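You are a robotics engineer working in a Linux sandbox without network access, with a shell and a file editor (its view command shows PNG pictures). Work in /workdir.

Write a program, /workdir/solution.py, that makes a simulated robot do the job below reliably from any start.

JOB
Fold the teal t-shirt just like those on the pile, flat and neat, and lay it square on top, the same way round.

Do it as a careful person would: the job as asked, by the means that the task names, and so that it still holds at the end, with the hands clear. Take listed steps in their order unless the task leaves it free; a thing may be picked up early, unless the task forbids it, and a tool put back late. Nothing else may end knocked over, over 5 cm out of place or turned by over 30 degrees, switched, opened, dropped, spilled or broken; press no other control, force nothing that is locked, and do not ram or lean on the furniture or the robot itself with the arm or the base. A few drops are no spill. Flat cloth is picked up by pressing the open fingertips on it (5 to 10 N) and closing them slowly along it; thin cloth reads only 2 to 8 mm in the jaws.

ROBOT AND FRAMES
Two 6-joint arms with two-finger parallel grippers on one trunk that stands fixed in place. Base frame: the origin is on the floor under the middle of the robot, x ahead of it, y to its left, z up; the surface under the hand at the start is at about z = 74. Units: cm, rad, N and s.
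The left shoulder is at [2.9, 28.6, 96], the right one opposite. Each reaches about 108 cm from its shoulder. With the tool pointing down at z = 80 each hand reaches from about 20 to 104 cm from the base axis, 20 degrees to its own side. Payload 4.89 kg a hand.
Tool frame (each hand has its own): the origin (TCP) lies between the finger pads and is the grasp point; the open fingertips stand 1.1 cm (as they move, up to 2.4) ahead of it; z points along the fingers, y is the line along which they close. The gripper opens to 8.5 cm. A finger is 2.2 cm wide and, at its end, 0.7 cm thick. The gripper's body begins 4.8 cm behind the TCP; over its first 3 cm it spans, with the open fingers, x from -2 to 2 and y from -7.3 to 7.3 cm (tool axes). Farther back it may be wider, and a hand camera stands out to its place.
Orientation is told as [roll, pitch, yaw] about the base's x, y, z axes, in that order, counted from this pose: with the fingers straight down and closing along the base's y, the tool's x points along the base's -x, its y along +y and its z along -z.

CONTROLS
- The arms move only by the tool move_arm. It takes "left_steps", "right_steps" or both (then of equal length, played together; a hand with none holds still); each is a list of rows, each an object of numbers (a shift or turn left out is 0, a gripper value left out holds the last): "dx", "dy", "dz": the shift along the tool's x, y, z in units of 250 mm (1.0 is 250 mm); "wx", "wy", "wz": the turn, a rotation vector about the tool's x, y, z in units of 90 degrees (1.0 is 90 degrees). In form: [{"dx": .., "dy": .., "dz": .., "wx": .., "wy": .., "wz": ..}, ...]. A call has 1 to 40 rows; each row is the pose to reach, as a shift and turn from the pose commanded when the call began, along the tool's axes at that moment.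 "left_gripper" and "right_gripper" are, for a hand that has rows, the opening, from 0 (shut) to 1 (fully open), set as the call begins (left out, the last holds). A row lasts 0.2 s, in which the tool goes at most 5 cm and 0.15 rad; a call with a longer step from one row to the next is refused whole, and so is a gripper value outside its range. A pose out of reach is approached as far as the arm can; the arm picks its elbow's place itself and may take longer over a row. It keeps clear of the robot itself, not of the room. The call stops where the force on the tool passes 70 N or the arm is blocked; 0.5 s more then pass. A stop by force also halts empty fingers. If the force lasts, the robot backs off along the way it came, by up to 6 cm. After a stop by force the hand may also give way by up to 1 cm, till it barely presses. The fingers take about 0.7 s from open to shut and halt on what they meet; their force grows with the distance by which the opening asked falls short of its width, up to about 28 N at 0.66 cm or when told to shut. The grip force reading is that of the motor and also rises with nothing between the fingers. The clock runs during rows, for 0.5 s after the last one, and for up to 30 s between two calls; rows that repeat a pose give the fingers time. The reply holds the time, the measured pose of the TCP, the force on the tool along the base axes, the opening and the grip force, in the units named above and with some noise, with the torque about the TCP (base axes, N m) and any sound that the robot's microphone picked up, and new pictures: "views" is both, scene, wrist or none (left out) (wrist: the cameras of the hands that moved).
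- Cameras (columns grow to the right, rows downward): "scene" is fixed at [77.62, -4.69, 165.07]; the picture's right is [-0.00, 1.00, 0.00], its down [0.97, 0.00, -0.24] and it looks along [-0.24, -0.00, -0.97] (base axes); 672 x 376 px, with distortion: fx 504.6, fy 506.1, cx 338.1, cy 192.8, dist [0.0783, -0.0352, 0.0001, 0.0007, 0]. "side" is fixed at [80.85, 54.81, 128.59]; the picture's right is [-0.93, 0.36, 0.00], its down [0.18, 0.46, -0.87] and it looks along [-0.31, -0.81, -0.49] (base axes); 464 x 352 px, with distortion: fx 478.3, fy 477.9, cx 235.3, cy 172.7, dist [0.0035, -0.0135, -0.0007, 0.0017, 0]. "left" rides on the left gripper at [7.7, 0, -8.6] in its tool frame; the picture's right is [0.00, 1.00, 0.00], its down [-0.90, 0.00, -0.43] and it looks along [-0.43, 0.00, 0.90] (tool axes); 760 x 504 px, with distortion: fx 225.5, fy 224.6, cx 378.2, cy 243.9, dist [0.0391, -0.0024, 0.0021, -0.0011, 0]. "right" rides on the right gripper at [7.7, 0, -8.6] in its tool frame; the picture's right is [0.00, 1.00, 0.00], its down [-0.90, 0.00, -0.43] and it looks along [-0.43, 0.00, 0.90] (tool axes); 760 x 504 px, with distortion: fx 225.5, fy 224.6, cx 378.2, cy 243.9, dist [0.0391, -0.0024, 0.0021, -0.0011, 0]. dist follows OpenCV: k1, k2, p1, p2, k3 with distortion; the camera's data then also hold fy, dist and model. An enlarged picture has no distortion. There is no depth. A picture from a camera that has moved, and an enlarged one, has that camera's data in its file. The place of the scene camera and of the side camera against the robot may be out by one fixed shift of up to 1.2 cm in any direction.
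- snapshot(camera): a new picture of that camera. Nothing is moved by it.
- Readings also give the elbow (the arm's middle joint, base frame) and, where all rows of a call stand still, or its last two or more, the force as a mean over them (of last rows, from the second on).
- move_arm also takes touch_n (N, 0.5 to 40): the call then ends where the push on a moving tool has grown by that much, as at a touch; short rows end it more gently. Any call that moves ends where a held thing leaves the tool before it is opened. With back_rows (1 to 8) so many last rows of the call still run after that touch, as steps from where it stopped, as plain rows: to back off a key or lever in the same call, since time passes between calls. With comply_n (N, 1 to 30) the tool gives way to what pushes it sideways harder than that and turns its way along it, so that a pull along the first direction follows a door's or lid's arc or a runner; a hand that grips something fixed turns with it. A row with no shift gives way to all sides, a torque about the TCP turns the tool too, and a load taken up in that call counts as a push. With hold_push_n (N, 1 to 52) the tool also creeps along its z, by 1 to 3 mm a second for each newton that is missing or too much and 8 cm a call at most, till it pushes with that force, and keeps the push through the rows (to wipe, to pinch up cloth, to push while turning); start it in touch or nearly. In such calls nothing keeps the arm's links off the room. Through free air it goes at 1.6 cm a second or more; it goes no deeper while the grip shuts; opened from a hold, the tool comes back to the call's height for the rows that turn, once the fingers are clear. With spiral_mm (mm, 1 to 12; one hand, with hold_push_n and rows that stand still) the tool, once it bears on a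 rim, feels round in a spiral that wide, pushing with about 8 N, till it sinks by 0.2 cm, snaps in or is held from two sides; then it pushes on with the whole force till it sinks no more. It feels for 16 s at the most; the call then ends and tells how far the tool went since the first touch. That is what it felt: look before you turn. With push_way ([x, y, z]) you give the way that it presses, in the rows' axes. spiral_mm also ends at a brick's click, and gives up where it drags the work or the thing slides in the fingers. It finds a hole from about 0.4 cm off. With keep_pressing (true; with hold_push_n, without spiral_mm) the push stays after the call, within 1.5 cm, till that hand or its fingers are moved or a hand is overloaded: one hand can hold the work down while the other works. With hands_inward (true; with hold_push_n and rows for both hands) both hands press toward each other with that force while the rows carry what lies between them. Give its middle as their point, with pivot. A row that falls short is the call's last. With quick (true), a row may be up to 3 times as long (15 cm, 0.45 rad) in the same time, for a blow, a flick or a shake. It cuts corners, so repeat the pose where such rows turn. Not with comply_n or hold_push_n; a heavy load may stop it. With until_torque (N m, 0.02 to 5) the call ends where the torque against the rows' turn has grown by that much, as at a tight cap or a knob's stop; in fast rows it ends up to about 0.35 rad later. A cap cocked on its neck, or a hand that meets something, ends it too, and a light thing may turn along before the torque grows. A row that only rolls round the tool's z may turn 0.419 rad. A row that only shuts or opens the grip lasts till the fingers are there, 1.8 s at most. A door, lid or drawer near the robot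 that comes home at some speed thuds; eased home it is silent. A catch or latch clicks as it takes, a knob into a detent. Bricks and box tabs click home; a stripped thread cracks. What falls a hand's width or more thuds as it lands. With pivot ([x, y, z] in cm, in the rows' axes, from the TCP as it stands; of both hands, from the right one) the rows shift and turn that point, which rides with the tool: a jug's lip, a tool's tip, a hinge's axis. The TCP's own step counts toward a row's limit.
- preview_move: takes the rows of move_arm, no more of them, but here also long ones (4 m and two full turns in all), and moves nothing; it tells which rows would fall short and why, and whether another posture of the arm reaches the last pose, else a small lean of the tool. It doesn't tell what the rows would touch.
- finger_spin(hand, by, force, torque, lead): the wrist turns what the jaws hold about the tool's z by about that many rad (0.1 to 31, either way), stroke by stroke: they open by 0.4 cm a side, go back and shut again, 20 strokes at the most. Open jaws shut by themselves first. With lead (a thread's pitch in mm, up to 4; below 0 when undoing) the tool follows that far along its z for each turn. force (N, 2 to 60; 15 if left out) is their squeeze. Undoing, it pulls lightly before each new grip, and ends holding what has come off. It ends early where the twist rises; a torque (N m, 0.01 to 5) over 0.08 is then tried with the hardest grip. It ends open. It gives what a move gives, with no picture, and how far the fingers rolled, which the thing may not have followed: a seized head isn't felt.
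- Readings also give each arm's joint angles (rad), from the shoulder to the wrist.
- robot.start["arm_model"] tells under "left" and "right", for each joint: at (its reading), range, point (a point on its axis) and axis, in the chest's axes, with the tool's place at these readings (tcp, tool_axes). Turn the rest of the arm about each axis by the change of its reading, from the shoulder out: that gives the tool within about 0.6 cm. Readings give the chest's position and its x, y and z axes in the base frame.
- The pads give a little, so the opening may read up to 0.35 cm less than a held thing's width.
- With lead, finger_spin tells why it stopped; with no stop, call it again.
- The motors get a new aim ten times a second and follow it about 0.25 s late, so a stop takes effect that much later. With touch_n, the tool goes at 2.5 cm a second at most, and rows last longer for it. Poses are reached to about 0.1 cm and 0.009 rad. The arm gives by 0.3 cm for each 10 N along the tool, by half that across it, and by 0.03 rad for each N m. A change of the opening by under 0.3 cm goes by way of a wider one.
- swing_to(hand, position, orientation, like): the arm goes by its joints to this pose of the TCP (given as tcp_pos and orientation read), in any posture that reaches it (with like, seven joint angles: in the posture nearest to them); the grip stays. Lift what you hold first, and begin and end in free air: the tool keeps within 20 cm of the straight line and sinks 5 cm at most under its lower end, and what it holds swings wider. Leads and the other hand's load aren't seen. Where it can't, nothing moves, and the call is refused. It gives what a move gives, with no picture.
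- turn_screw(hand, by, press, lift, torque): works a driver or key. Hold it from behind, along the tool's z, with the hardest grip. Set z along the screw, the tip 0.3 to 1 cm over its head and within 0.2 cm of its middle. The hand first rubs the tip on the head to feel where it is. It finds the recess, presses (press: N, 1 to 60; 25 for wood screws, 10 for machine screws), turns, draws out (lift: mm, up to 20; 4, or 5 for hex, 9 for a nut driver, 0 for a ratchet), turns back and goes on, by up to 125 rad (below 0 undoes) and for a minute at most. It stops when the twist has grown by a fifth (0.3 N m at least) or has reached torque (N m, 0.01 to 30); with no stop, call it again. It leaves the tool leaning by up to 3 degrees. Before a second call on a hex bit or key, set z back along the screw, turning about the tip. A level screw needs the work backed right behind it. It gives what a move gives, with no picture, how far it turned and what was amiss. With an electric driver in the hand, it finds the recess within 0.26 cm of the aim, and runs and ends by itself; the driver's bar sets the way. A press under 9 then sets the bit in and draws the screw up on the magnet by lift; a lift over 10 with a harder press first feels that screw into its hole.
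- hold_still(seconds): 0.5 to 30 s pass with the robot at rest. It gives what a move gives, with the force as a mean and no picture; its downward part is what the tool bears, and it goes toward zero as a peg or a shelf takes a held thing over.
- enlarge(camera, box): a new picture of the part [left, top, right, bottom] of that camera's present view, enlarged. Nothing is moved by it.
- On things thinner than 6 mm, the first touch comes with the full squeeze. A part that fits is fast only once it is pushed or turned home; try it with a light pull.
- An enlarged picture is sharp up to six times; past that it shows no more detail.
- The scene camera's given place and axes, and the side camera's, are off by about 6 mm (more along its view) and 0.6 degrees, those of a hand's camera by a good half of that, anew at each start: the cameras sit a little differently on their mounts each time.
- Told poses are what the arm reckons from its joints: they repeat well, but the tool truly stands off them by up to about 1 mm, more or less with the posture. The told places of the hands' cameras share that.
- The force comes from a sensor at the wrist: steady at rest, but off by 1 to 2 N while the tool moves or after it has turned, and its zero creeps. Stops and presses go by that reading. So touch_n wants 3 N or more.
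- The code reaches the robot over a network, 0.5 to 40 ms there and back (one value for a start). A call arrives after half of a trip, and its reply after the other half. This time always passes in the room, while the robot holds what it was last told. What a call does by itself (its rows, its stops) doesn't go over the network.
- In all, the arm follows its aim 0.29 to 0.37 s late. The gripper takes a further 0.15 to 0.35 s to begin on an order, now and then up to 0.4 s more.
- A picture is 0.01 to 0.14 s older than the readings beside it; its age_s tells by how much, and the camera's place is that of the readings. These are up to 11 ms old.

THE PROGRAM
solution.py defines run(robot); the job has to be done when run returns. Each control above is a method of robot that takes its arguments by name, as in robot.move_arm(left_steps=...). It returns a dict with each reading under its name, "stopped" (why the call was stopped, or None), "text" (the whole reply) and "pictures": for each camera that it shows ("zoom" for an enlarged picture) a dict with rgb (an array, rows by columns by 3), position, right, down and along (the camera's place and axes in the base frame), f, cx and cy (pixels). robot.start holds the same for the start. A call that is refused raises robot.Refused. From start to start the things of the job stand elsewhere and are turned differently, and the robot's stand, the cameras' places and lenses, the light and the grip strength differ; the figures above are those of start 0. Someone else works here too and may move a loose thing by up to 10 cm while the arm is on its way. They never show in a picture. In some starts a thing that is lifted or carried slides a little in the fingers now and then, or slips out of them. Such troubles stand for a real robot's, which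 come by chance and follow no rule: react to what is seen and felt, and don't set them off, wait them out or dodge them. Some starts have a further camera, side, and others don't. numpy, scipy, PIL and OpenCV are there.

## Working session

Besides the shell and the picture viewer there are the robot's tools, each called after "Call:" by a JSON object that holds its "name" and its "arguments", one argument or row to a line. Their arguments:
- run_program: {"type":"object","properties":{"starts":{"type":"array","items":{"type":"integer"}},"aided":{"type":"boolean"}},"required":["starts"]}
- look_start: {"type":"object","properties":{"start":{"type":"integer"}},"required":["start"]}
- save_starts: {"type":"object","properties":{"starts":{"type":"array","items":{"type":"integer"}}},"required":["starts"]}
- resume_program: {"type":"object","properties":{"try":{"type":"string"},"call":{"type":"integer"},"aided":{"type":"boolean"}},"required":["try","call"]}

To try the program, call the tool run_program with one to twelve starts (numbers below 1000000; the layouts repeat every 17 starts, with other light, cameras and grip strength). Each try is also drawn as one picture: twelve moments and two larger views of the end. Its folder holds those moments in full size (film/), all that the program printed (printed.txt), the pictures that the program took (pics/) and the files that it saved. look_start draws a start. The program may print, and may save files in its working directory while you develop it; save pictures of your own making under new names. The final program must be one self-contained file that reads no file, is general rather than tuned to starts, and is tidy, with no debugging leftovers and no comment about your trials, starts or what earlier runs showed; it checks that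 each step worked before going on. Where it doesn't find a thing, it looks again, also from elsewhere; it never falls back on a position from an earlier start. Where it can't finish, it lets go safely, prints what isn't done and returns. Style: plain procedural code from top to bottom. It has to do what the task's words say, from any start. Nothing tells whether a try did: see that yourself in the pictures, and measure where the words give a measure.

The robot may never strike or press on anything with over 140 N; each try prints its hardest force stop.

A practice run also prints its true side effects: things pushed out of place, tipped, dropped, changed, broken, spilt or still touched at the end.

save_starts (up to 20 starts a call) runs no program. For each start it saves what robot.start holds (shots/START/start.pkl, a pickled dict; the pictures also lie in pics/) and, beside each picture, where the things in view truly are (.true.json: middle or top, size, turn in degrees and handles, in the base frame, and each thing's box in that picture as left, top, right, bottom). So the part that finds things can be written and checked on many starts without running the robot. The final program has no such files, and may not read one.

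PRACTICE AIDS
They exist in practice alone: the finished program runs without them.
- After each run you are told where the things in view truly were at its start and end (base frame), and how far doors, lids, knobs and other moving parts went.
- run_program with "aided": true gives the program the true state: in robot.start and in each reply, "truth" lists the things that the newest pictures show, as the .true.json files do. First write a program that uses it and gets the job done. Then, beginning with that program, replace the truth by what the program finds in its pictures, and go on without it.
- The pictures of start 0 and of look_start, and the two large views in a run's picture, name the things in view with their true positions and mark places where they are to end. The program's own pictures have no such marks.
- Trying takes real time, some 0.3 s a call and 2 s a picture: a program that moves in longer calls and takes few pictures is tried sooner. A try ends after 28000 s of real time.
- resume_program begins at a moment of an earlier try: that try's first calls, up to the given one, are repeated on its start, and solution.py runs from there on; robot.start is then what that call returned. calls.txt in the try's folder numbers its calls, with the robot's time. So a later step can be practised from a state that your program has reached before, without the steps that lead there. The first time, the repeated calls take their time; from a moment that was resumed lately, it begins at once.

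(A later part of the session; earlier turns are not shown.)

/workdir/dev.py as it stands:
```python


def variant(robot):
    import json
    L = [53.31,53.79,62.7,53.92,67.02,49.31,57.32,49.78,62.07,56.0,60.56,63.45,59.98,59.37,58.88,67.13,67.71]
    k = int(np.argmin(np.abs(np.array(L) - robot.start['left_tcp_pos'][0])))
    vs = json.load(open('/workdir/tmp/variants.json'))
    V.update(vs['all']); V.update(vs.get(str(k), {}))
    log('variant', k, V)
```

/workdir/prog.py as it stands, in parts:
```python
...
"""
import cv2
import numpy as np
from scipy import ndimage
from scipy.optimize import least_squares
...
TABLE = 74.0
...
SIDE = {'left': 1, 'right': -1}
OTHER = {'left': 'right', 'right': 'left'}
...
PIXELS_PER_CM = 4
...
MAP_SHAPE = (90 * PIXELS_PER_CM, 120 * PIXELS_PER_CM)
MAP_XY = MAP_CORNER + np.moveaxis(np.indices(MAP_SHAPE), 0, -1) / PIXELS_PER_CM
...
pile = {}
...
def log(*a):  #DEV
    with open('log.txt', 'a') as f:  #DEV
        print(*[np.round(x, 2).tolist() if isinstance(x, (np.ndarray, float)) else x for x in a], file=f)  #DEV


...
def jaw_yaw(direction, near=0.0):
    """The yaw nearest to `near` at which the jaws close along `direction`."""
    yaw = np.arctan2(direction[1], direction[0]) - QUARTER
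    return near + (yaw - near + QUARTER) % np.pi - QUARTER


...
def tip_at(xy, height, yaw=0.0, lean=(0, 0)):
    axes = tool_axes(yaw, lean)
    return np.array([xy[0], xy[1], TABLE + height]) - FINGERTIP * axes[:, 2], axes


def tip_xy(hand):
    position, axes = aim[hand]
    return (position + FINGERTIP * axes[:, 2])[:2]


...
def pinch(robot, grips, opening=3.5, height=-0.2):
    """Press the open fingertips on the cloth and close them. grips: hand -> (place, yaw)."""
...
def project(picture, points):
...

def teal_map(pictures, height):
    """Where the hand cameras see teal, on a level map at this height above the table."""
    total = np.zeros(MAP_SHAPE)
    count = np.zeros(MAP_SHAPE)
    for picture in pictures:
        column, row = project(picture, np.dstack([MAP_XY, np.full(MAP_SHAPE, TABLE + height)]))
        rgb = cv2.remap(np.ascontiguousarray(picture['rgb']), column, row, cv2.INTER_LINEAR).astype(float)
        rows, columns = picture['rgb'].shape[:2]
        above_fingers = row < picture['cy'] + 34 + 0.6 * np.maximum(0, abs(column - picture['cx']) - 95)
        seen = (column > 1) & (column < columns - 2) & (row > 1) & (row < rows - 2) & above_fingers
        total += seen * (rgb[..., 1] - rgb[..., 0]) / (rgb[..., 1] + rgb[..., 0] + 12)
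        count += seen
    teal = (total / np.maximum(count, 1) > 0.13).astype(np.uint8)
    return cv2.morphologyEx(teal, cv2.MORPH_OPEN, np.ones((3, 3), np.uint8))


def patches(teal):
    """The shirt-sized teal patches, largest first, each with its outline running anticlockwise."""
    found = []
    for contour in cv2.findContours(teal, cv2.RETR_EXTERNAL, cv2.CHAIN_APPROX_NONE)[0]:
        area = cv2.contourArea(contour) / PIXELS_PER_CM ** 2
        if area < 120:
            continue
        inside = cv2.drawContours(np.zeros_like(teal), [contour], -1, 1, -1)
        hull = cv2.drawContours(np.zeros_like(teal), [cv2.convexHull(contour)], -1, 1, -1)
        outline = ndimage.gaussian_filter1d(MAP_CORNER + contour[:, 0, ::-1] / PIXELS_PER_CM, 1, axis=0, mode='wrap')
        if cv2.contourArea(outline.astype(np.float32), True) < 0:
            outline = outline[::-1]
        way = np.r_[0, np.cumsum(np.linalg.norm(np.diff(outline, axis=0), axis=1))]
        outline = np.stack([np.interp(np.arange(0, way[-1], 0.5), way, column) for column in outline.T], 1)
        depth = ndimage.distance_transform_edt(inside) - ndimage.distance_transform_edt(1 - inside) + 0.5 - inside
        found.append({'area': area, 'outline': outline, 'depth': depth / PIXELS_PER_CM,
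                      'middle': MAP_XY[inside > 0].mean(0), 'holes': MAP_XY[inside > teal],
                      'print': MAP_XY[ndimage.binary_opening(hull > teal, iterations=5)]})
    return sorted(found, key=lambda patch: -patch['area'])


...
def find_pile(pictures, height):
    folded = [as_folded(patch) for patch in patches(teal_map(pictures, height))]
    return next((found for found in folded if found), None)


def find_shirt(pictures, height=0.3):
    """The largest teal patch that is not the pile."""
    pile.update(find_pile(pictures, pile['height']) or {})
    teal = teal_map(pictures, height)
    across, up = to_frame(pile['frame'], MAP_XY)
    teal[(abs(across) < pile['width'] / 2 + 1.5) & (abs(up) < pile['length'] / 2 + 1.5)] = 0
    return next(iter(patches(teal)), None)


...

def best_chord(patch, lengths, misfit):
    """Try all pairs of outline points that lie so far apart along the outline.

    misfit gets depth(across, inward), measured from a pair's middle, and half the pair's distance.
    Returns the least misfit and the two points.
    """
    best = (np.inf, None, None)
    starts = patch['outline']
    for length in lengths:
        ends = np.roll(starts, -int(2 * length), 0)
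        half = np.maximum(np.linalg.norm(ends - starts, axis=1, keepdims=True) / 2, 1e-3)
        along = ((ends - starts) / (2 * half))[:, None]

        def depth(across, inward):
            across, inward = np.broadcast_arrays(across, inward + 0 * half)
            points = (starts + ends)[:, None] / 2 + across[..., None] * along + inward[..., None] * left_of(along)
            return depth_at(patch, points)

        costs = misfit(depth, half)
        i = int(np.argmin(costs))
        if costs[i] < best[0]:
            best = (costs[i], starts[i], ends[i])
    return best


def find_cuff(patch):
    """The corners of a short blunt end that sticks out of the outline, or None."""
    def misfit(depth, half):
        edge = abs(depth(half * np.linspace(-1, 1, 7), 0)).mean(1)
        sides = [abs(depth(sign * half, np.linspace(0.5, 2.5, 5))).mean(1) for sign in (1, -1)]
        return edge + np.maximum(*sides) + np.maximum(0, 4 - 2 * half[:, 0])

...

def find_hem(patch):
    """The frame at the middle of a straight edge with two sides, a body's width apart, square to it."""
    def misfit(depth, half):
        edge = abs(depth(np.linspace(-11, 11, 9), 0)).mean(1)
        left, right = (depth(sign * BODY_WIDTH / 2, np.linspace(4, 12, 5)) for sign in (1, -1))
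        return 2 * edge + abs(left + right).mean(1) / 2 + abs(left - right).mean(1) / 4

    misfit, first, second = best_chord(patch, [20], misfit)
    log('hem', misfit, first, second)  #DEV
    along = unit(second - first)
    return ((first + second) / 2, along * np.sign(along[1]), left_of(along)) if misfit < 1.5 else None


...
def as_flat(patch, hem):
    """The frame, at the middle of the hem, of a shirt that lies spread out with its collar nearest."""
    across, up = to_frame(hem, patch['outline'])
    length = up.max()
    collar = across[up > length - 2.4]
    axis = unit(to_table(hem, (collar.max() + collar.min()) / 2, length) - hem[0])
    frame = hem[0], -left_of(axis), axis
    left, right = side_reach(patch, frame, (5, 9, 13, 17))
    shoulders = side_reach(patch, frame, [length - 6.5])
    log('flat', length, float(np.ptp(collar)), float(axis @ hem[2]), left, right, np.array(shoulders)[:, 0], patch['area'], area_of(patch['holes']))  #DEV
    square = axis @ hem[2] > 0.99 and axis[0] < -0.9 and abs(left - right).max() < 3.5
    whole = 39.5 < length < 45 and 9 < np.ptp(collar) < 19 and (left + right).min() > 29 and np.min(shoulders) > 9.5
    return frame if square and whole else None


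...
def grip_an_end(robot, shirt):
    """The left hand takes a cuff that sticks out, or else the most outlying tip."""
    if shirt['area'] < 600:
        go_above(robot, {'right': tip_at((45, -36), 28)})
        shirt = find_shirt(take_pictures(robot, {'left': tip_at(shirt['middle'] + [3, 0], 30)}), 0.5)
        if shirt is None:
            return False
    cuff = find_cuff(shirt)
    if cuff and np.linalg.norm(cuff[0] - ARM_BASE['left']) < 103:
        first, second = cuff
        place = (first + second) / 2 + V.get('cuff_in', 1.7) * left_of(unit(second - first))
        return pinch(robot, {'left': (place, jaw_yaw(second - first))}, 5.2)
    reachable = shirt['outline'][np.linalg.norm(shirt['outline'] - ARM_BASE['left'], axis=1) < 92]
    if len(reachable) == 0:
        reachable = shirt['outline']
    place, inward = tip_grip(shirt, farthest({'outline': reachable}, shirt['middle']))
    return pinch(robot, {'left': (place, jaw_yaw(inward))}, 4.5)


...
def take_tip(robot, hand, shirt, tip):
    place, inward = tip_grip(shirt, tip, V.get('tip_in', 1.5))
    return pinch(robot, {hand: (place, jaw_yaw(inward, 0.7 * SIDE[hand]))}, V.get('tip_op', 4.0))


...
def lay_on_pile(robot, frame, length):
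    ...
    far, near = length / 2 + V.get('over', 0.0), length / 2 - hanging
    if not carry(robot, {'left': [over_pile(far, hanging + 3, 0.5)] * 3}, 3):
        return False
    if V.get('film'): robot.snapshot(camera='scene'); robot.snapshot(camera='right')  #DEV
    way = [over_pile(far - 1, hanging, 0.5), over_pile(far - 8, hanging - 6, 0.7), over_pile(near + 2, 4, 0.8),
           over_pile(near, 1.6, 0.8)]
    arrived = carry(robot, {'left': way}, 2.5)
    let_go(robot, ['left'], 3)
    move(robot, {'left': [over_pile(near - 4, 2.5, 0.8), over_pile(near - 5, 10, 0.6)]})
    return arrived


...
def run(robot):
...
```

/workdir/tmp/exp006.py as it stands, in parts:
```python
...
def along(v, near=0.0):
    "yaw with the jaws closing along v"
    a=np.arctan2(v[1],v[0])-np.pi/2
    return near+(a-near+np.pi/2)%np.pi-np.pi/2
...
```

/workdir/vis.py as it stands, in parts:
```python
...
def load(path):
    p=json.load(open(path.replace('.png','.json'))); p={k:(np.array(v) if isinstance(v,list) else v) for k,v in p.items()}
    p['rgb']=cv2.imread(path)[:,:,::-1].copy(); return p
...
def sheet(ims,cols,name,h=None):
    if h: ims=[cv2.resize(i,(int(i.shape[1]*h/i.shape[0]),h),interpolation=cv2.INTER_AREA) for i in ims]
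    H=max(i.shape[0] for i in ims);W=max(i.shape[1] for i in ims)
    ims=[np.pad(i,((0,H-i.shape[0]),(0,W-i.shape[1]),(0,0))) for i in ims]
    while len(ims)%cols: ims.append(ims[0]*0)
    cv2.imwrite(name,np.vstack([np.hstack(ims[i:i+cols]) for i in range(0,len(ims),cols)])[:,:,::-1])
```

View /workdir/tmp/a.png

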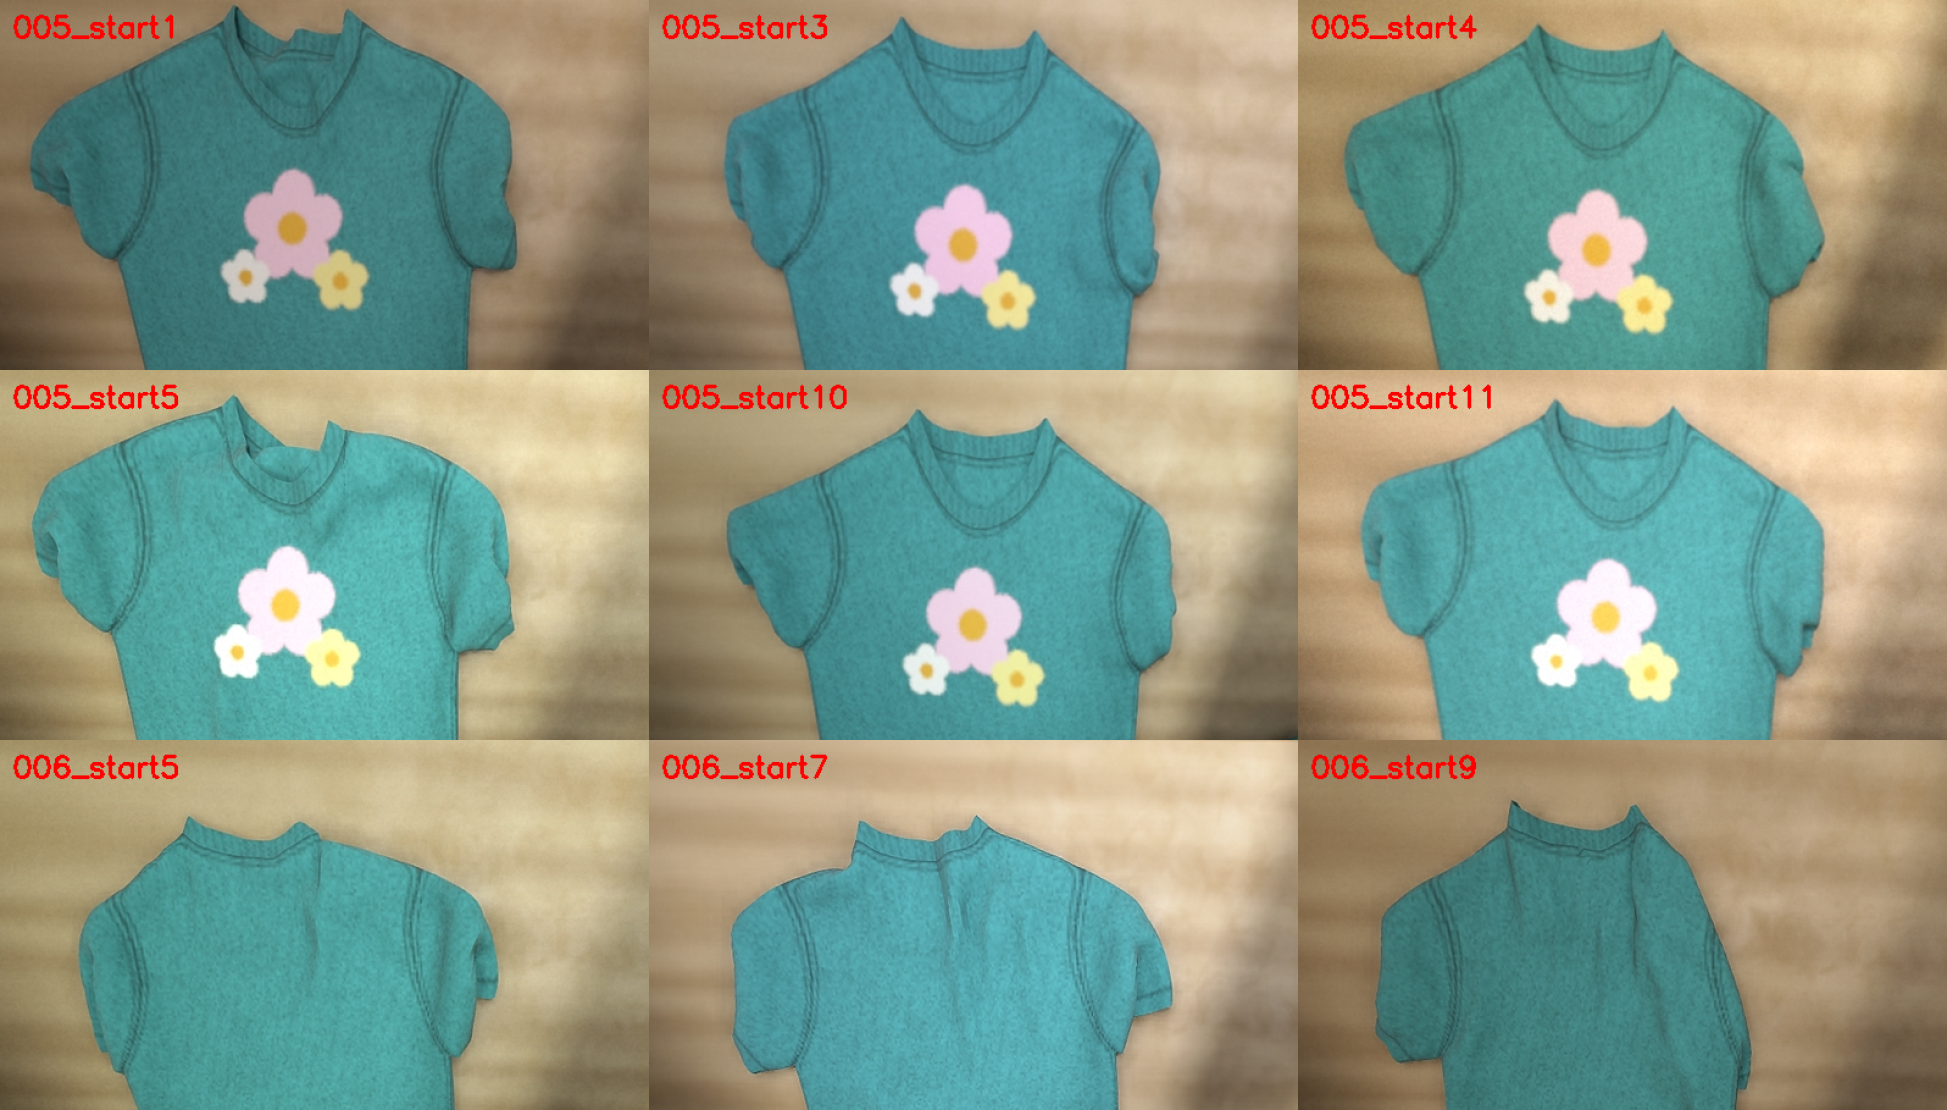

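```bash
cd /workdir; python3 - <<'E'
s=open('prog.py').read()
s=s.replace('''def best_chord(patch, lengths, misfit):
    """Try all pairs of outline points that lie so far apart along the outline.

    misfit gets depth(across, inward), measured from a pair's middle, and half the pair's distance.
    Returns the least misfit and the two points.
    """''','''def best_chord(patch, lengths, misfit, prefer_far=0.0):
    """Try all pairs of outline points that lie so far apart along the outline.

    misfit gets depth(across, inward), measured from a pair's middle, and half the pair's distance.
    prefer_far favours edges that face away from the robot. Returns the least misfit and the two points.
    """''')
s=s.replace("costs = misfit(depth, half)\n","costs = misfit(depth, half) + prefer_far * (1 - along[:, 0, 1])\n")
s=s.replace("best_chord(patch, [20], misfit)","best_chord(patch, [20], misfit, 0.3)")
s=s.replace("if misfit < 1.5 else None","if misfit < 1.7 and patch['area'] > 800 else None")
s=s.replace("up > length - 2.4","up > length - 1.5").replace("9 < np.ptp(collar) < 19","8 < np.ptp(collar) < 20")
open('prog.py','w').write(s)
E
cat prog.py dev.py > solution.py; python3 tmp/t1.py '005*,006*,0[01][0789]*' | cut -c1-60,170-
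cat > fake2.py <<'E'
"""Dry run with drawn pictures: scripted cloth outlines, reach model, no physics."""
import pickle, json, sys, os, numpy as np, cv2, kin
from scipy.spatial.transform import Rotation as Rot
PILES={0:(74.4,35.5,-89),1:(80,44.5,-68),2:(61.9,40,-78),3:(72.1,29.9,-121),4:(76.2,45.7,-98),5:(68.2,44.6,-87),6:(63.2,35.1,-81),7:(66.6,40.9,-114),8:(71.3,43.9,-70),9:(77.8,37.1,-110),10:(62.8,37.4,-61),11:(63.7,39.5,-67),12:(70.5,28.4,-73),13:(60.9,33.8,-105),14:(57.2,50.2,-90),15:(57.3,48.7,-100),16:(71.9,44.5,-67)}
half=[(0,1.1),(3,0.8),(5.2,0),(6.3,1.4),(10,3.2),(13.7,4.7),(17,6.2),(19.5,12),(18,20),(15.8,19),(15.8,42),(0,42)]
def flat(l=99,r=99,n=99,y0=0):
    P=np.array(half+[(-a,d) for a,d in half[::-1]]); return np.c_[29.5+np.minimum(P[:,1],n),y0+np.clip(P[:,0],-r,l)]
def stages(y0):
  return [[(84.7,-12.3),(84.7,-7.3),(80.5,-7),(82.5,-3),(82,3),(74,5),(68,4),(63.5,-2),(67,-5),(63,-9),(68,-10),(73,-16),(80.5,-12.5)],
  [(38,25),(41,25),(54,-20),(50,-17),(44,-21),(36,-20),(31,-5)],
  [(33,22),(33,-21),(51,-8),(50,-11),(60,-10),(58,12),(48,19)],
  [(33,23),(33,-22),(39,-18),(56,-21),(62,9),(40,14)],
  flat(y0=y0),flat(9.4,y0=y0),flat(9.4,9.4,y0=y0),flat(9.4,9.4,22.9,y0=y0),[]]
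class Refused(Exception): pass
class Fake:
    Refused=Refused
    def __init__(s,n,y0=0):
        s.start=pickle.load(open(f'/workdir/shots/{n}/start.pkl','rb')); s.st=dict(s.start); s.k=n
        s.q={h:np.array(s.start[h+'_joint angles'])[kin.J] for h in ('left','right')}; s.n=0; s.stage=0; s.polys=stages(y0)
    def picture(s,h):
        p=dict(s.start['pictures'][h]); p0=np.array(s.st[h+'_tcp_pos']); R=Rot.from_euler('xyz',s.st[h+'_orientation']).as_matrix()@kin.DOWN
        p.update(position=p0+R@[7.7,0,-8.6],right=R@[0,1,0],down=R@[-0.9028,0,-0.43],along=R@[-0.43,0,0.9028])
        import vis
        im=np.zeros((504,760,3),np.uint8); im[:]=(200,160,110)
        def draw(P,z,c):
            P=np.array(P,float); P=np.vstack([np.linspace(a,b,8) for a,b in zip(P,np.roll(P,-1,0))])
            uv=vis.project(dict(p,dist=np.array(p['dist'])),np.c_[P,P[:,0]*0+z]); uv=uv[np.isfinite(uv).all(1)]
            if len(uv): cv2.fillPoly(im,[(uv*16).astype(np.int32)],c,cv2.LINE_AA,4)
        x,y,a=PILES[s.k]; a=np.radians(a+90); u=np.array([np.cos(a),np.sin(a)]); e=np.array([-u[1],u[0]]); T=lambda a,d: np.array([x,y])+a*e+(11.45-d)*u
        for z in (75,76,77,78.2): draw([T(*q) for q in [(0,1.1),(5.2,0),(9.4,3),(9.4,22.9),(-9.4,22.9),(-9.4,3),(-5.2,0)]],z,(50,150,145))
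        for a,d,r in ((0,15.2,4.3),(4.6,19,2.2),(-4.6,19,2.4)): draw([T(a+r*np.cos(t),d+r*np.sin(t)) for t in np.arange(12)*np.pi/6],78.2,(240,210,220))
        P=s.polys[min(s.stage,len(s.polys)-1)]
        if len(P): draw(P,74.3 if s.stage<7 else 75.2,(50,150,145))
        p['rgb']=im; return p
    def move_arm(s,**a):
        n=0; s.n+=1; closed=False
        for h in ('left','right'):
            rows=a.get(h+'_steps')
            if not rows: continue
            assert len(rows)<=40
            p0=np.array(s.st[h+'_tcp_pos']); R0=Rot.from_euler('xyz',s.st[h+'_orientation']).as_matrix()@kin.DOWN
            pp,RR=p0,R0; worst=0
            if a.get('touch_n') and abs(rows[-1]['dz'])<0.01: rows=rows[:1]; s.stop=True
            for r in rows:
                p=p0+R0@np.array([r['dx'],r['dy'],r['dz']])*25; R=R0@Rot.from_rotvec(np.array([r['wx'],r['wy'],r['wz']])*np.pi/2).as_matrix()
                assert np.linalg.norm(p-pp)<5.01 and Rot.from_matrix(RR.T@R).magnitude()<0.151
                pp,RR=p,R; s.q[h],e=kin.ik(h,p,R,s.q[h]); worst=max(worst,e)
            if worst>0.2: print('call',s.n,'stage',s.stage,h,'short by %.1f'%worst,p.round(),s.q[h].round(2))
            s.st[h+'_tcp_pos']=list(p.round(2).tolist()); s.st[h+'_orientation']=list(Rot.from_matrix(R@kin.DOWN).as_euler('xyz')); n=len(rows)
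            s.st[h+'_contact_force']=[0,0,7]
            if h+'_gripper' in a:
                g=a[h+'_gripper']; closed|=g==0 and s.st[h+'_opening']>1
                s.st[h+'_opening']=max(0.3,g*8.5); s.st[h+'_finger_force']=20*(g==0)
        s.stage+=closed
        s.st['clock']+=n*0.2+0.5+1.0*closed; s.st['stopped']='touch' if a.get('touch_n') else None; s.st['text']=''
        s.st['pictures']={h:s.picture(h) for h in ('left','right') if a.get(h+'_steps')} if a.get('views') else {}
        return dict(s.st)
    def enlarge(s,**a): return dict(s.st)
    def snapshot(s,camera): return dict(s.st,pictures={camera:s.picture(camera)} if camera in ('left','right') else {})
if __name__=='__main__':
    import importlib, solution
    os.chdir('/workdir/tmp'); open('log.txt','w')
    for n in map(int,sys.argv[1].split(',')):
        importlib.reload(solution); f=Fake(n,{3:-5,12:-5}.get(n,0)); solution.run(f); print(n,f.n,'calls')
E
echo '{"all":{}}' > tmp/variants.json; time python3 fake2.py 1; grep -v '^t=' tmp/log.txt | cut -c1-200
```

```text
005s1:020 | hem 0.67 [34.9, 8.65, 0.9, [11.52, 13.45, 11.87,
005s1:031 | hem 0.75 [42.51, 14.52, 1.0, [16.08, 15.82, 15.6
005s1:041 | hem 0.91 [41.93, 14.96, 1.0, [15.81, 15.09, 14.5
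005s10:020 | hem 0.71 [33.46, 13.81, 0.89, [10.38, 11.88, 11
005s10:030 | hem 0.79 [42.53, 14.51, 1.0, [15.53, 15.87, 15.
005s10:040 | hem 0.79 [41.93, 14.79, 1.0, [14.63, 15.0, 14.6
005s11:019 | hem 0.89 [33.79, 5.1, 0.88, [9.83, 12.84, 11.72
005s11:029 | hem 0.59 [41.15, 13.47, 1.0, [15.21, 15.06, 15.
005s3:018 | hem 0.68 [33.87, 10.95, 0.9, [10.8, 12.29, 11.86
005s3:028 | hem 0.79 [42.6, 14.36, 1.0, [14.74, 14.9, 14.84,
005s4:018 | hem 0.82 [34.72, 10.2, 0.89, [10.98, 12.71, 12.1
005s4:028 | hem 0.51 [42.59, 14.22, 1.0, [15.61, 15.63, 15.4
005s5:018 | hem 0.85 [34.48, 5.18, 0.85, [9.33, 12.98, 11.08
005s5:028 | hem 0.48 [41.57, 16.12, 1.0, [15.95, 16.01, 15.8
006s5:030 | hem 0.60 [42.32, 15.99, 1.0, [15.74, 15.53, 15.4
006s7:032 | hem 0.84 [42.61, 13.51, 1.0, [14.94, 15.19, 15.1
006s9:030 | hem 1.61 [42.76, 12.16, 1.0, [14.71, 14.04, 13.3
007s5:041 | hem 0.74 [35.93, 14.0, 1.0, [15.69, 15.99, 16.04
009s5:042 | hem 1.63 [40.27, 13.18, 1.0, [16.58, 16.11, 15.6
call 7 stage 0 left short by 0.2 [ 77.  -5. 106.] [0.42 1.12 0.03 1.16 1.57 0.42]
cross 116.00000000000004
1 48 calls
variant 1 {}
LOOK 1.7 [] []
LOOK 4.6 [] []
LOOK 6.1 [] []
PILE [79.98, 44.47] -68.16 18.92 22.91 4.07 [-0.12, -5.06]
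LOOK 8.6 [] []
LOOK 9.9 [] []
hem 7.95 [63.96, -2.42] [71.85, -14.61]
LOOK 14.1 [] []
cuff 0.46 [84.53, -12.21] [84.65, -7.34]
PINCH ('left', [82.9, -9.7], -0.02)
LOOK 28.0 [] []
tail 45.82
PINCH ('right', [52.7, -18.2], 0.62)
LOOK 42.9 [] []
hem 2.85 [33.0, 13.27] [33.0, -6.73]
PINCH ('right', [58.8, -8.9], -2.23)
LOOK 62.2 [] []
hem 0.5 [57.0, -15.91] [60.93, 3.54]
flat 31.05 7.43 0.85 [9.72, 12.86, 10.74, 8.51] [21.73, 28.99, 25.02, 20.64] [3.95, 12.62] 870.12 0.0
PINCH ('left', [60.7, 7.5], -1.77) ('right', [55.3, -19.1], 1.37)
LOOK 80.5 [] []
hem 0.38 [71.5, -9.88] [71.5, 10.12]
flat 41.74 13.62 1.0 [15.66, 15.69, 15.71, 15.73] [15.84, 15.82, 15.8, 15.78] [17.55, 17.49] 1320.59 0.0
PINCH ('left', [41.7, 17.5], 0.01) ('right', [68.9, 14.5], 0.01)
LOOK 91.4 [] []
follow [0.08, -0.07, 0.02] 0.07
side [9.47, 9.43, 9.24, 9.5, 9.48, 9.28, 9.29, 9.3, 9.32, 9.33, 9.59, 9.52, 9.37, 9.38, 9.39, 9.41, 9.42, 9.43]
PINCH ('right', [41.4, -17.2], 0.01) ('left', [69.2, -14.5], 0.01)
LOOK 102.5 [] []
follow [0.03, 0.14, 0.01] 0.06
side [9.68, 9.65, 9.65, 9.64, 9.57, 9.6, 9.36, 9.58, 9.55, 9.3, 9.52, 9.38, 9.26, 9.25, 9.24, 9.22, 9.21, 9.2]
PINCH ('left', [70.4, 7.0], -1.56) ('right', [70.5, -7.0], 1.58)
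LOOK 116.0 [] []
packet 22.53 [9.47, 9.48, 9.5, 9.52, 9.52, 9.39] [9.54, 9.52, 9.5, 9.48, 9.46, 9.44] 19.08
real	0m6.060s
user	0m5.984s
sys	0m0.218s
```

```bash
cd /workdir; python3 - <<'E'
s=open('prog.py').read()
s=s.replace('''    pile.update(find_pile(pictures, pile['height']) or {})
    teal''','''    seen = find_pile(pictures, pile['height'])
    if seen and np.linalg.norm(seen['flowers'] - pile['flowers']) > 3:
        pile['frame'] = pile['frame'][0] + seen['flowers'] - pile['flowers'], *pile['frame'][1:]
        pile['flowers'] = seen['flowers']
        log('PILE MOVED', pile['frame'][0])  #DEV
    teal''')
s=s.replace("tip_at(shirt['middle'] + [3, 0], 30)}","tip_at(shirt['middle'] + [-2, 2], 28, 0, (0.2, -0.05))}")
s=s.replace('''    return pinch(robot, {hand: (place, jaw_yaw(inward, 0.7 * SIDE[hand]))}''','''    slant = jaw_yaw(place - tip_xy(OTHER[hand]))
    return pinch(robot, {hand: (place, jaw_yaw(inward, slant - 0.3 * SIDE[hand]))}''')
open('prog.py','w').write(s)
E
cat prog.py dev.py > solution.py; python3 fake2.py 0,1,3,4,9,10,12,13,14,15; grep -v '^t=' tmp/log.txt | cut -c1-200 | grep 'PILE\|END\|cuff'; echo '{"all":{"back":1,"pinch_packet":5}}' > tmp/variants.json; python3 fake2.py 7
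```

```text
done 140.80000000000004
0 60 calls
done 142.80000000000004
1 60 calls
done 141.00000000000006
3 60 calls
done 143.40000000000006
4 60 calls
done 142.40000000000003
9 60 calls
done 139.20000000000005
10 60 calls
done 139.20000000000002
12 60 calls
call 59 stage 8 left short by 0.4 [46. 38. 90.] [-0.51 -0.21  2.73  2.97  1.17 -2.24]
done 139.20000000000005
13 60 calls
call 59 stage 8 left short by 3.7 [41. 50. 90.] [-0.97 -0.43  2.8   2.74  1.09 -2.45]
done 142.00000000000006
14 60 calls
call 59 stage 8 left short by 1.9 [42. 51. 90.] [-1.05 -0.4   2.74  2.57  1.01 -2.73]
done 142.00000000000006
15 60 calls
PILE [74.37, 35.48] -88.95 18.99 22.91 4.19 [-0.09, -5.05]
cuff 0.52 [84.45, -12.05] [84.33, -7.29]
PILE [74.36, 35.49] -88.99 18.96 22.91 4.2 [-0.11, -5.05]
END 18.05 21.62 [0.01, -0.3] [-0.11, -5.03]
PILE [79.98, 44.47] -68.16 18.92 22.91 4.07 [-0.12, -5.06]
cuff 0.52 [84.45, -12.05] [84.33, -7.29]
PILE [79.93, 44.47] -68.14 18.88 22.74 4.22 [-0.15, -5.03]
END 17.97 21.65 [0.06, -0.23] [-0.08, -5.03]
PILE [72.07, 29.91] -121.05 18.91 22.8 4.21 [-0.15, -5.04]
cuff 0.55 [84.45, -12.05] [84.33, -7.29]
PILE [72.04, 29.95] -120.95 18.86 22.7 4.29 [-0.14, -4.99]
END 17.91 21.67 [-0.12, -0.16] [-0.27, -4.97]
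PILE [76.15, 45.69] -98.13 18.92 22.9 4.19 [-0.16, -5.05]
cuff 0.52 [84.45, -12.05] [84.33, -7.29]
PILE [76.13, 45.69] -97.82 18.92 22.83 4.22 [-0.13, -5.02]
END 17.96 21.79 [-0.02, -0.15] [-0.13, -4.99]
PILE [77.73, 37.1] -109.88 18.88 22.75 4.23 [-0.12, -5.02]
cuff 0.52 [84.45, -12.05] [84.33, -7.29]
PILE [77.79, 37.11] -109.94 18.84 22.84 4.28 [-0.14, -5.08]
END 17.9 21.58 [-0.08, -0.31] [-0.23, -5.05]
PILE [62.75, 37.38] -60.93 18.83 22.76 4.25 [-0.14, -5.05]
cuff 0.52 [84.45, -12.05] [84.33, -7.29]
PILE [62.74, 37.35] -61.1 18.91 22.82 4.14 [-0.12, -5.02]
END 17.98 21.81 [0.1, -0.14] [-0.02, -4.97]
PILE [70.46, 28.4] -73.11 18.89 22.89 4.15 [-0.13, -5.07]
cuff 0.52 [84.45, -12.05] [84.33, -7.29]
PILE [70.45, 28.39] -73.05 18.87 22.83 4.16 [-0.14, -5.05]
END 17.95 21.67 [0.05, -0.21] [-0.06, -5.01]
PILE [60.81, 33.78] -104.82 18.81 22.67 4.41 [-0.08, -4.99]
cuff 0.52 [84.45, -12.05] [84.33, -7.29]
PILE [60.84, 33.81] -104.95 18.86 22.8 4.2 [-0.09, -5.04]
END 17.94 21.71 [-0.05, -0.21] [-0.13, -5.05]
PILE [57.12, 50.12] -90.0 18.75 22.75 4.23 [-0.09, -4.98]
cuff 0.52 [84.45, -12.05] [84.33, -7.29]
PILE [57.12, 50.12] -90.0 18.75 22.75 4.17 [-0.08, -4.99]
END 17.98 21.73 [0.12, -0.26] [-0.05, -4.94]
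PILE [57.28, 48.68] -99.82 18.95 22.9 4.19 [-0.1, -5.09]
cuff 0.52 [84.45, -12.05] [84.33, -7.29]
PILE [57.23, 48.71] -100.09 18.88 22.74 4.2 [-0.16, -5.02]
END 17.97 21.82 [-0.04, -0.18] [-0.18, -5.02]
done 143.00000000000003
7 60 calls
```

```bash
cd /workdir; sed -i 's/over_pile(near - 5, 10, 0.6)/over_pile(near - 4, 10, 0.3)/' prog.py; cat prog.py dev.py > solution.py; cat > tmp/t2.py <<'E'
import sys; sys.path.insert(0,'/workdir')
import solution as s, vis, numpy as np, json, glob
out=[]; s.log=lambda *a: out.append(a)
for n in range(17):
  for cam in ('scene','left','right'):
    p=vis.load(f'/workdir/shots/{n}/pics/000_{cam}.png')
    th=[t for t in json.load(open(f'/workdir/shots/{n}/pics/000_{cam}.true.json'))['things'] if t['name']=='teal t-shirt']
    if not th: continue
    c=np.array(th[0]['centre'][:2])
    if cam=='scene':
        p=dict(p); p['rgb']=np.pad(p['rgb'],((0,0),(0,0),(0,0))); pr=s.project; q=dict(p); p['cy']=9999; s.project=lambda _,P: pr(q,P)
    ps=s.patches(s.teal_map([p],0.5))
    if cam=='scene': s.project=pr
    ps=[q for q in ps if np.linalg.norm(q['middle']-c)<6 and q['area']>260]
    if not ps: continue
    out.clear(); s.find_cuff(ps[0]); print(n,cam,int(ps[0]['area']),round(out[0][1],2),((out[0][2]+out[0][3])/2-c).round(1),np.linalg.norm(out[0][2]-out[0][3]).round(1))
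E
python3 tmp/t2.py
```

```text
0 scene 304 0.77 [-10.2  -1.7] 5.1
1 scene 306 0.71 [-8.9 -1.5] 5.3
1 right 301 0.65 [-4.3 -7.6] 4.0
2 scene 277 0.7 [-6.  -4.6] 8.2
2 left 324 0.8 [-9.1 -2.9] 6.1
3 scene 279 0.67 [ 0.8 -9.6] 6.2
3 right 309 0.74 [-3.4 -7.6] 4.0
4 scene 298 0.85 [-10.1   0.6] 5.0
4 left 314 0.45 [-7.  -7.5] 7.7
5 scene 294 0.76 [-10.1  -1.5] 5.2
6 scene 304 0.79 [-8.9 -2.3] 5.4
6 left 318 0.6 [-6.6 -7.4] 8.1
6 right 302 0.64 [-4.8 -6.4] 4.0
7 scene 288 0.75 [-8.4  0.1] 5.6
8 scene 304 0.69 [-9.2 -0.6] 5.0
8 left 283 0.39 [-7.3 -4.9] 6.5
8 right 304 0.65 [-4.  -7.6] 4.0
9 scene 270 0.75 [-6.  -5.9] 8.1
10 scene 263 0.68 [-5.3 -6.2] 4.0
10 left 276 0.51 [-6.9 -4.9] 7.2
11 scene 303 0.73 [-8.2 -0.8] 5.3
11 left 295 0.45 [-7.9 -6.1] 7.3
11 right 309 0.71 [-3.7 -7.7] 4.0
12 scene 271 0.49 [-8.4 -5.6] 7.4
12 left 301 0.43 [-7.1 -6.1] 7.8
13 scene 289 0.82 [-7.7 -1. ] 5.2
13 left 309 0.38 [-7.3 -6.4] 7.8
14 scene 285 0.66 [ -3.  -10.1] 4.0
14 left 283 0.49 [-7.7 -4.9] 7.0
14 right 324 0.73 [-3.7 -7.8] 4.0
15 scene 272 0.7 [-3.6 -5.4] 4.0
15 left 306 0.74 [-7.2 -6.1] 6.2
16 scene 269 0.69 [-4.3 -7. ] 4.0
16 left 299 0.87 [-9.6 -1.4] 5.9
16 right 314 0.65 [-3.6 -7.5] 4.5
```

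```bash
cd /workdir; cat >> tmp/t2.py <<'E'
E
python3 - <<'E'
t=open('/workdir/tmp/t2.py').read()
t=t.replace("for n in range(17):","import cv2\nims=[]\nfor n in range(17):")
t+='''    im=vis.top(vis.load(f'/workdir/shots/{n}/pics/000_{cam}.png'),z=74.5,x0=c[0]-15,x1=c[0]+15,y0=c[1]-15,y1=c[1]+15,s=7).copy(); px=lambda p:(int((c[1]+15-p[1])*7),int((c[0]+15-p[0])*7))
    for q in ps[0]['outline']: cv2.circle(im,px(q),1,(255,255,0),-1)
    for q in out[0][2:4]: cv2.circle(im,px(q),3,(255,0,0),-1)
    cv2.putText(im,'%d %s %.2f'%(n,cam,out[0][1]),(3,14),0,0.5,(0,0,0),2); ims.append(im)
vis.sheet(ims,9,'/workdir/tmp/a.png')
'''
open('/workdir/tmp/t2.py','w').write(t)
E
python3 tmp/t2.py >/dev/null
```

```text
(no output)
```

View /workdir/tmp/a.png

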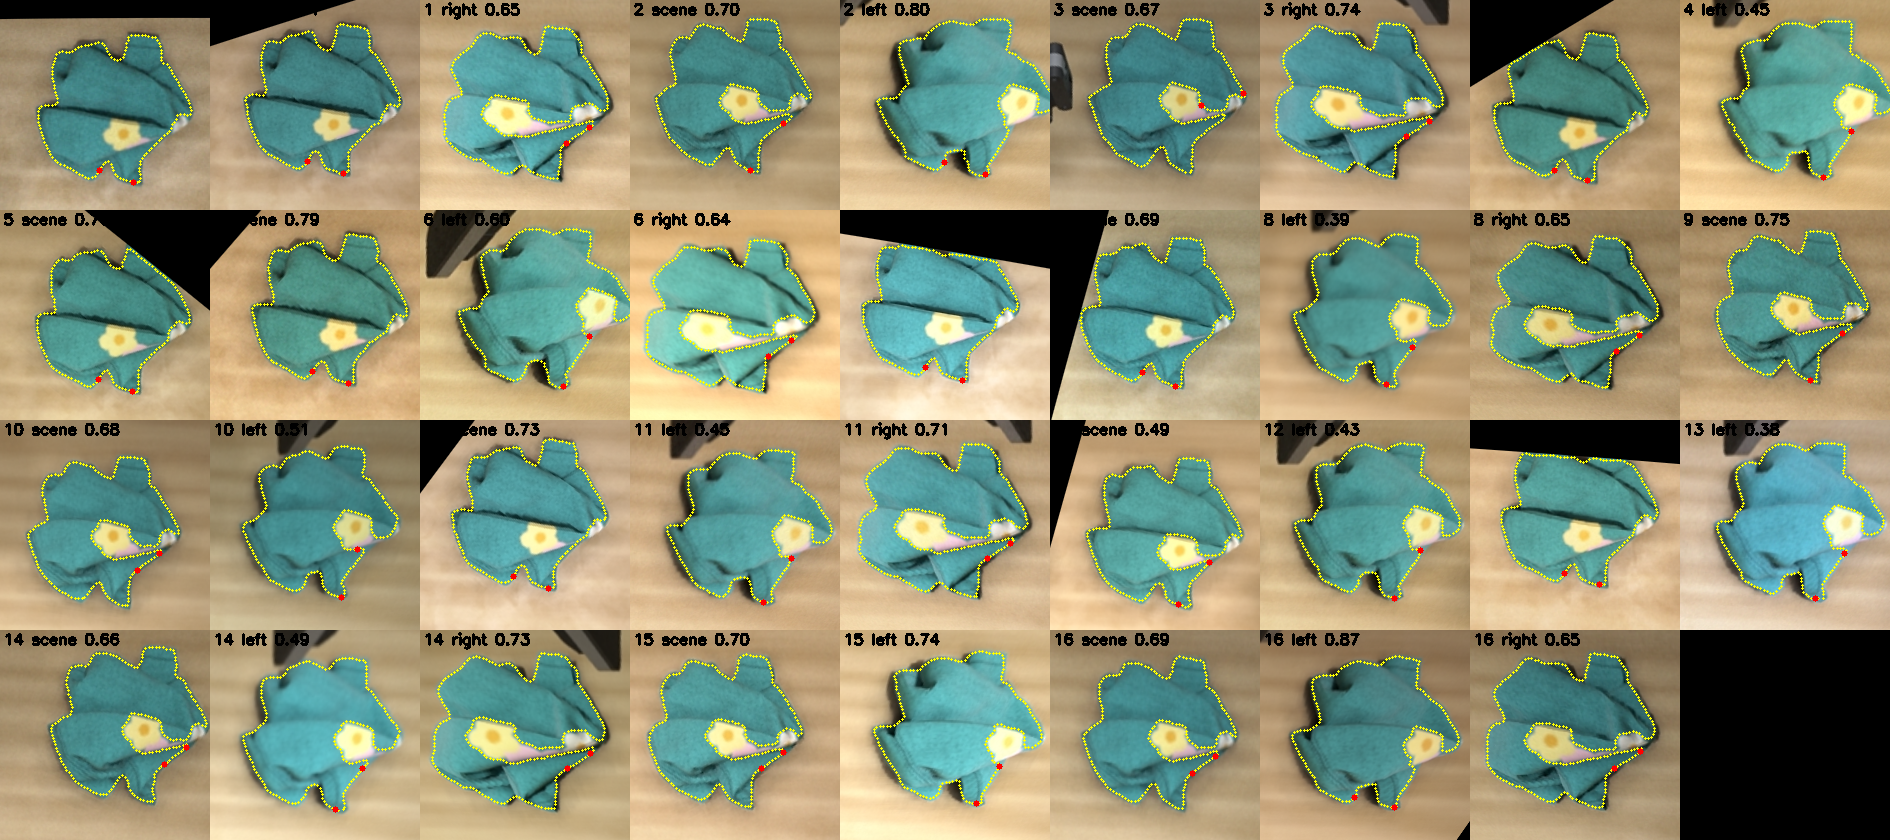

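```bash
cd /workdir; python3 - <<'E'
s=open('prog.py').read()
a=s.index('def teal_map'); b=s.index('def patches')
s=s[:a]+'''def top_view(pictures, height):
    """The hand cameras' mean colours on a level map at this height above the table; 0 where unseen."""
    total = np.zeros(MAP_SHAPE + (3,))
    count = np.zeros(MAP_SHAPE)
    for picture in pictures:
        column, row = project(picture, np.dstack([MAP_XY, np.full(MAP_SHAPE, TABLE + height)]))
        rgb = cv2.remap(np.ascontiguousarray(picture['rgb']), column, row, cv2.INTER_LINEAR).astype(float)
        rows, columns = picture['rgb'].shape[:2]
        above_fingers = row < picture['cy'] + 34 + 0.6 * np.maximum(0, abs(column - picture['cx']) - 95)
        seen = (column > 1) & (column < columns - 2) & (row > 1) & (row < rows - 2) & above_fingers
        total += seen[..., None] * rgb / (rgb[..., :1] + rgb[..., 1:2] + 12)
        count += seen
    return total / np.maximum(count, 1)[..., None]


def teal_map(pictures, height, with_print=False):
    """Where the map shows teal and, if asked, what lies next to it without the table's colour."""
    red, green, blue = np.moveaxis(top_view(pictures, height), -1, 0)
    teal = ndimage.binary_opening(green - red > 0.13, np.ones((3, 3)))
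    if with_print and teal.any():
        around = ndimage.binary_dilation(teal, iterations=4 * PIXELS_PER_CM) & ~teal & (red > 0)
        odd = (green - red > np.median((green - red)[around]) + 0.05) | (blue > np.median(blue[around]) + 0.09)
        teal = ndimage.binary_closing(teal | ndimage.binary_opening(around & odd, np.ones((4, 4))), iterations=2)
    return teal.astype(np.uint8)


'''+s[b:]
s=s.replace("def find_shirt(pictures, height=0.3):","def find_shirt(pictures, height=0.3, with_print=False):").replace("    teal = teal_map(pictures, height)\n","    teal = teal_map(pictures, height, with_print)\n")
s=s.replace("tip_at(shirt['middle'] + [-2, 2], 28, 0, (0.2, -0.05))}), 0.5)","tip_at(shirt['middle'] + [6, -1], 25, 0, (0.2, -0.1))}), 0.5, True)")
a=s.index("        edge = abs(depth(half * np.linspace(-1, 1, 7)"); b=s.index("def find_hem")
s=s[:a]+'''        inward = np.array([1.0, 1.7, 2.4])
        edge = abs(depth(half * np.linspace(-1, 1, 7), 0)).mean(1)
        sides = [abs(depth(sign * (half + 0.3 + 0.15 * inward), inward)).mean(1) for sign in (1, -1)]
        thin = np.maximum(0, 1.8 - depth(0, np.array([2.5, 4, 6]))).mean(1)
        return 2 * edge + np.maximum(*sides) + thin + np.maximum(0, 3.4 - 2 * half[:, 0])

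    misfit, first, second = best_chord(patch, np.arange(3.5, 9, 0.5), misfit)
    log('cuff', misfit, first, second)  #DEV
    return (first, second) if misfit < 0.8 else None


'''+s[b:]
open('prog.py','w').write(s)
E
sed -i 's/s.teal_map(\[p\],0.5)/s.teal_map([p],0.5,True)/' tmp/t2.py; cat prog.py dev.py > solution.py; python3 tmp/t2.py >/dev/null;  python3 fake2.py 7
```

```text
done 143.60000000000002
7 60 calls
```

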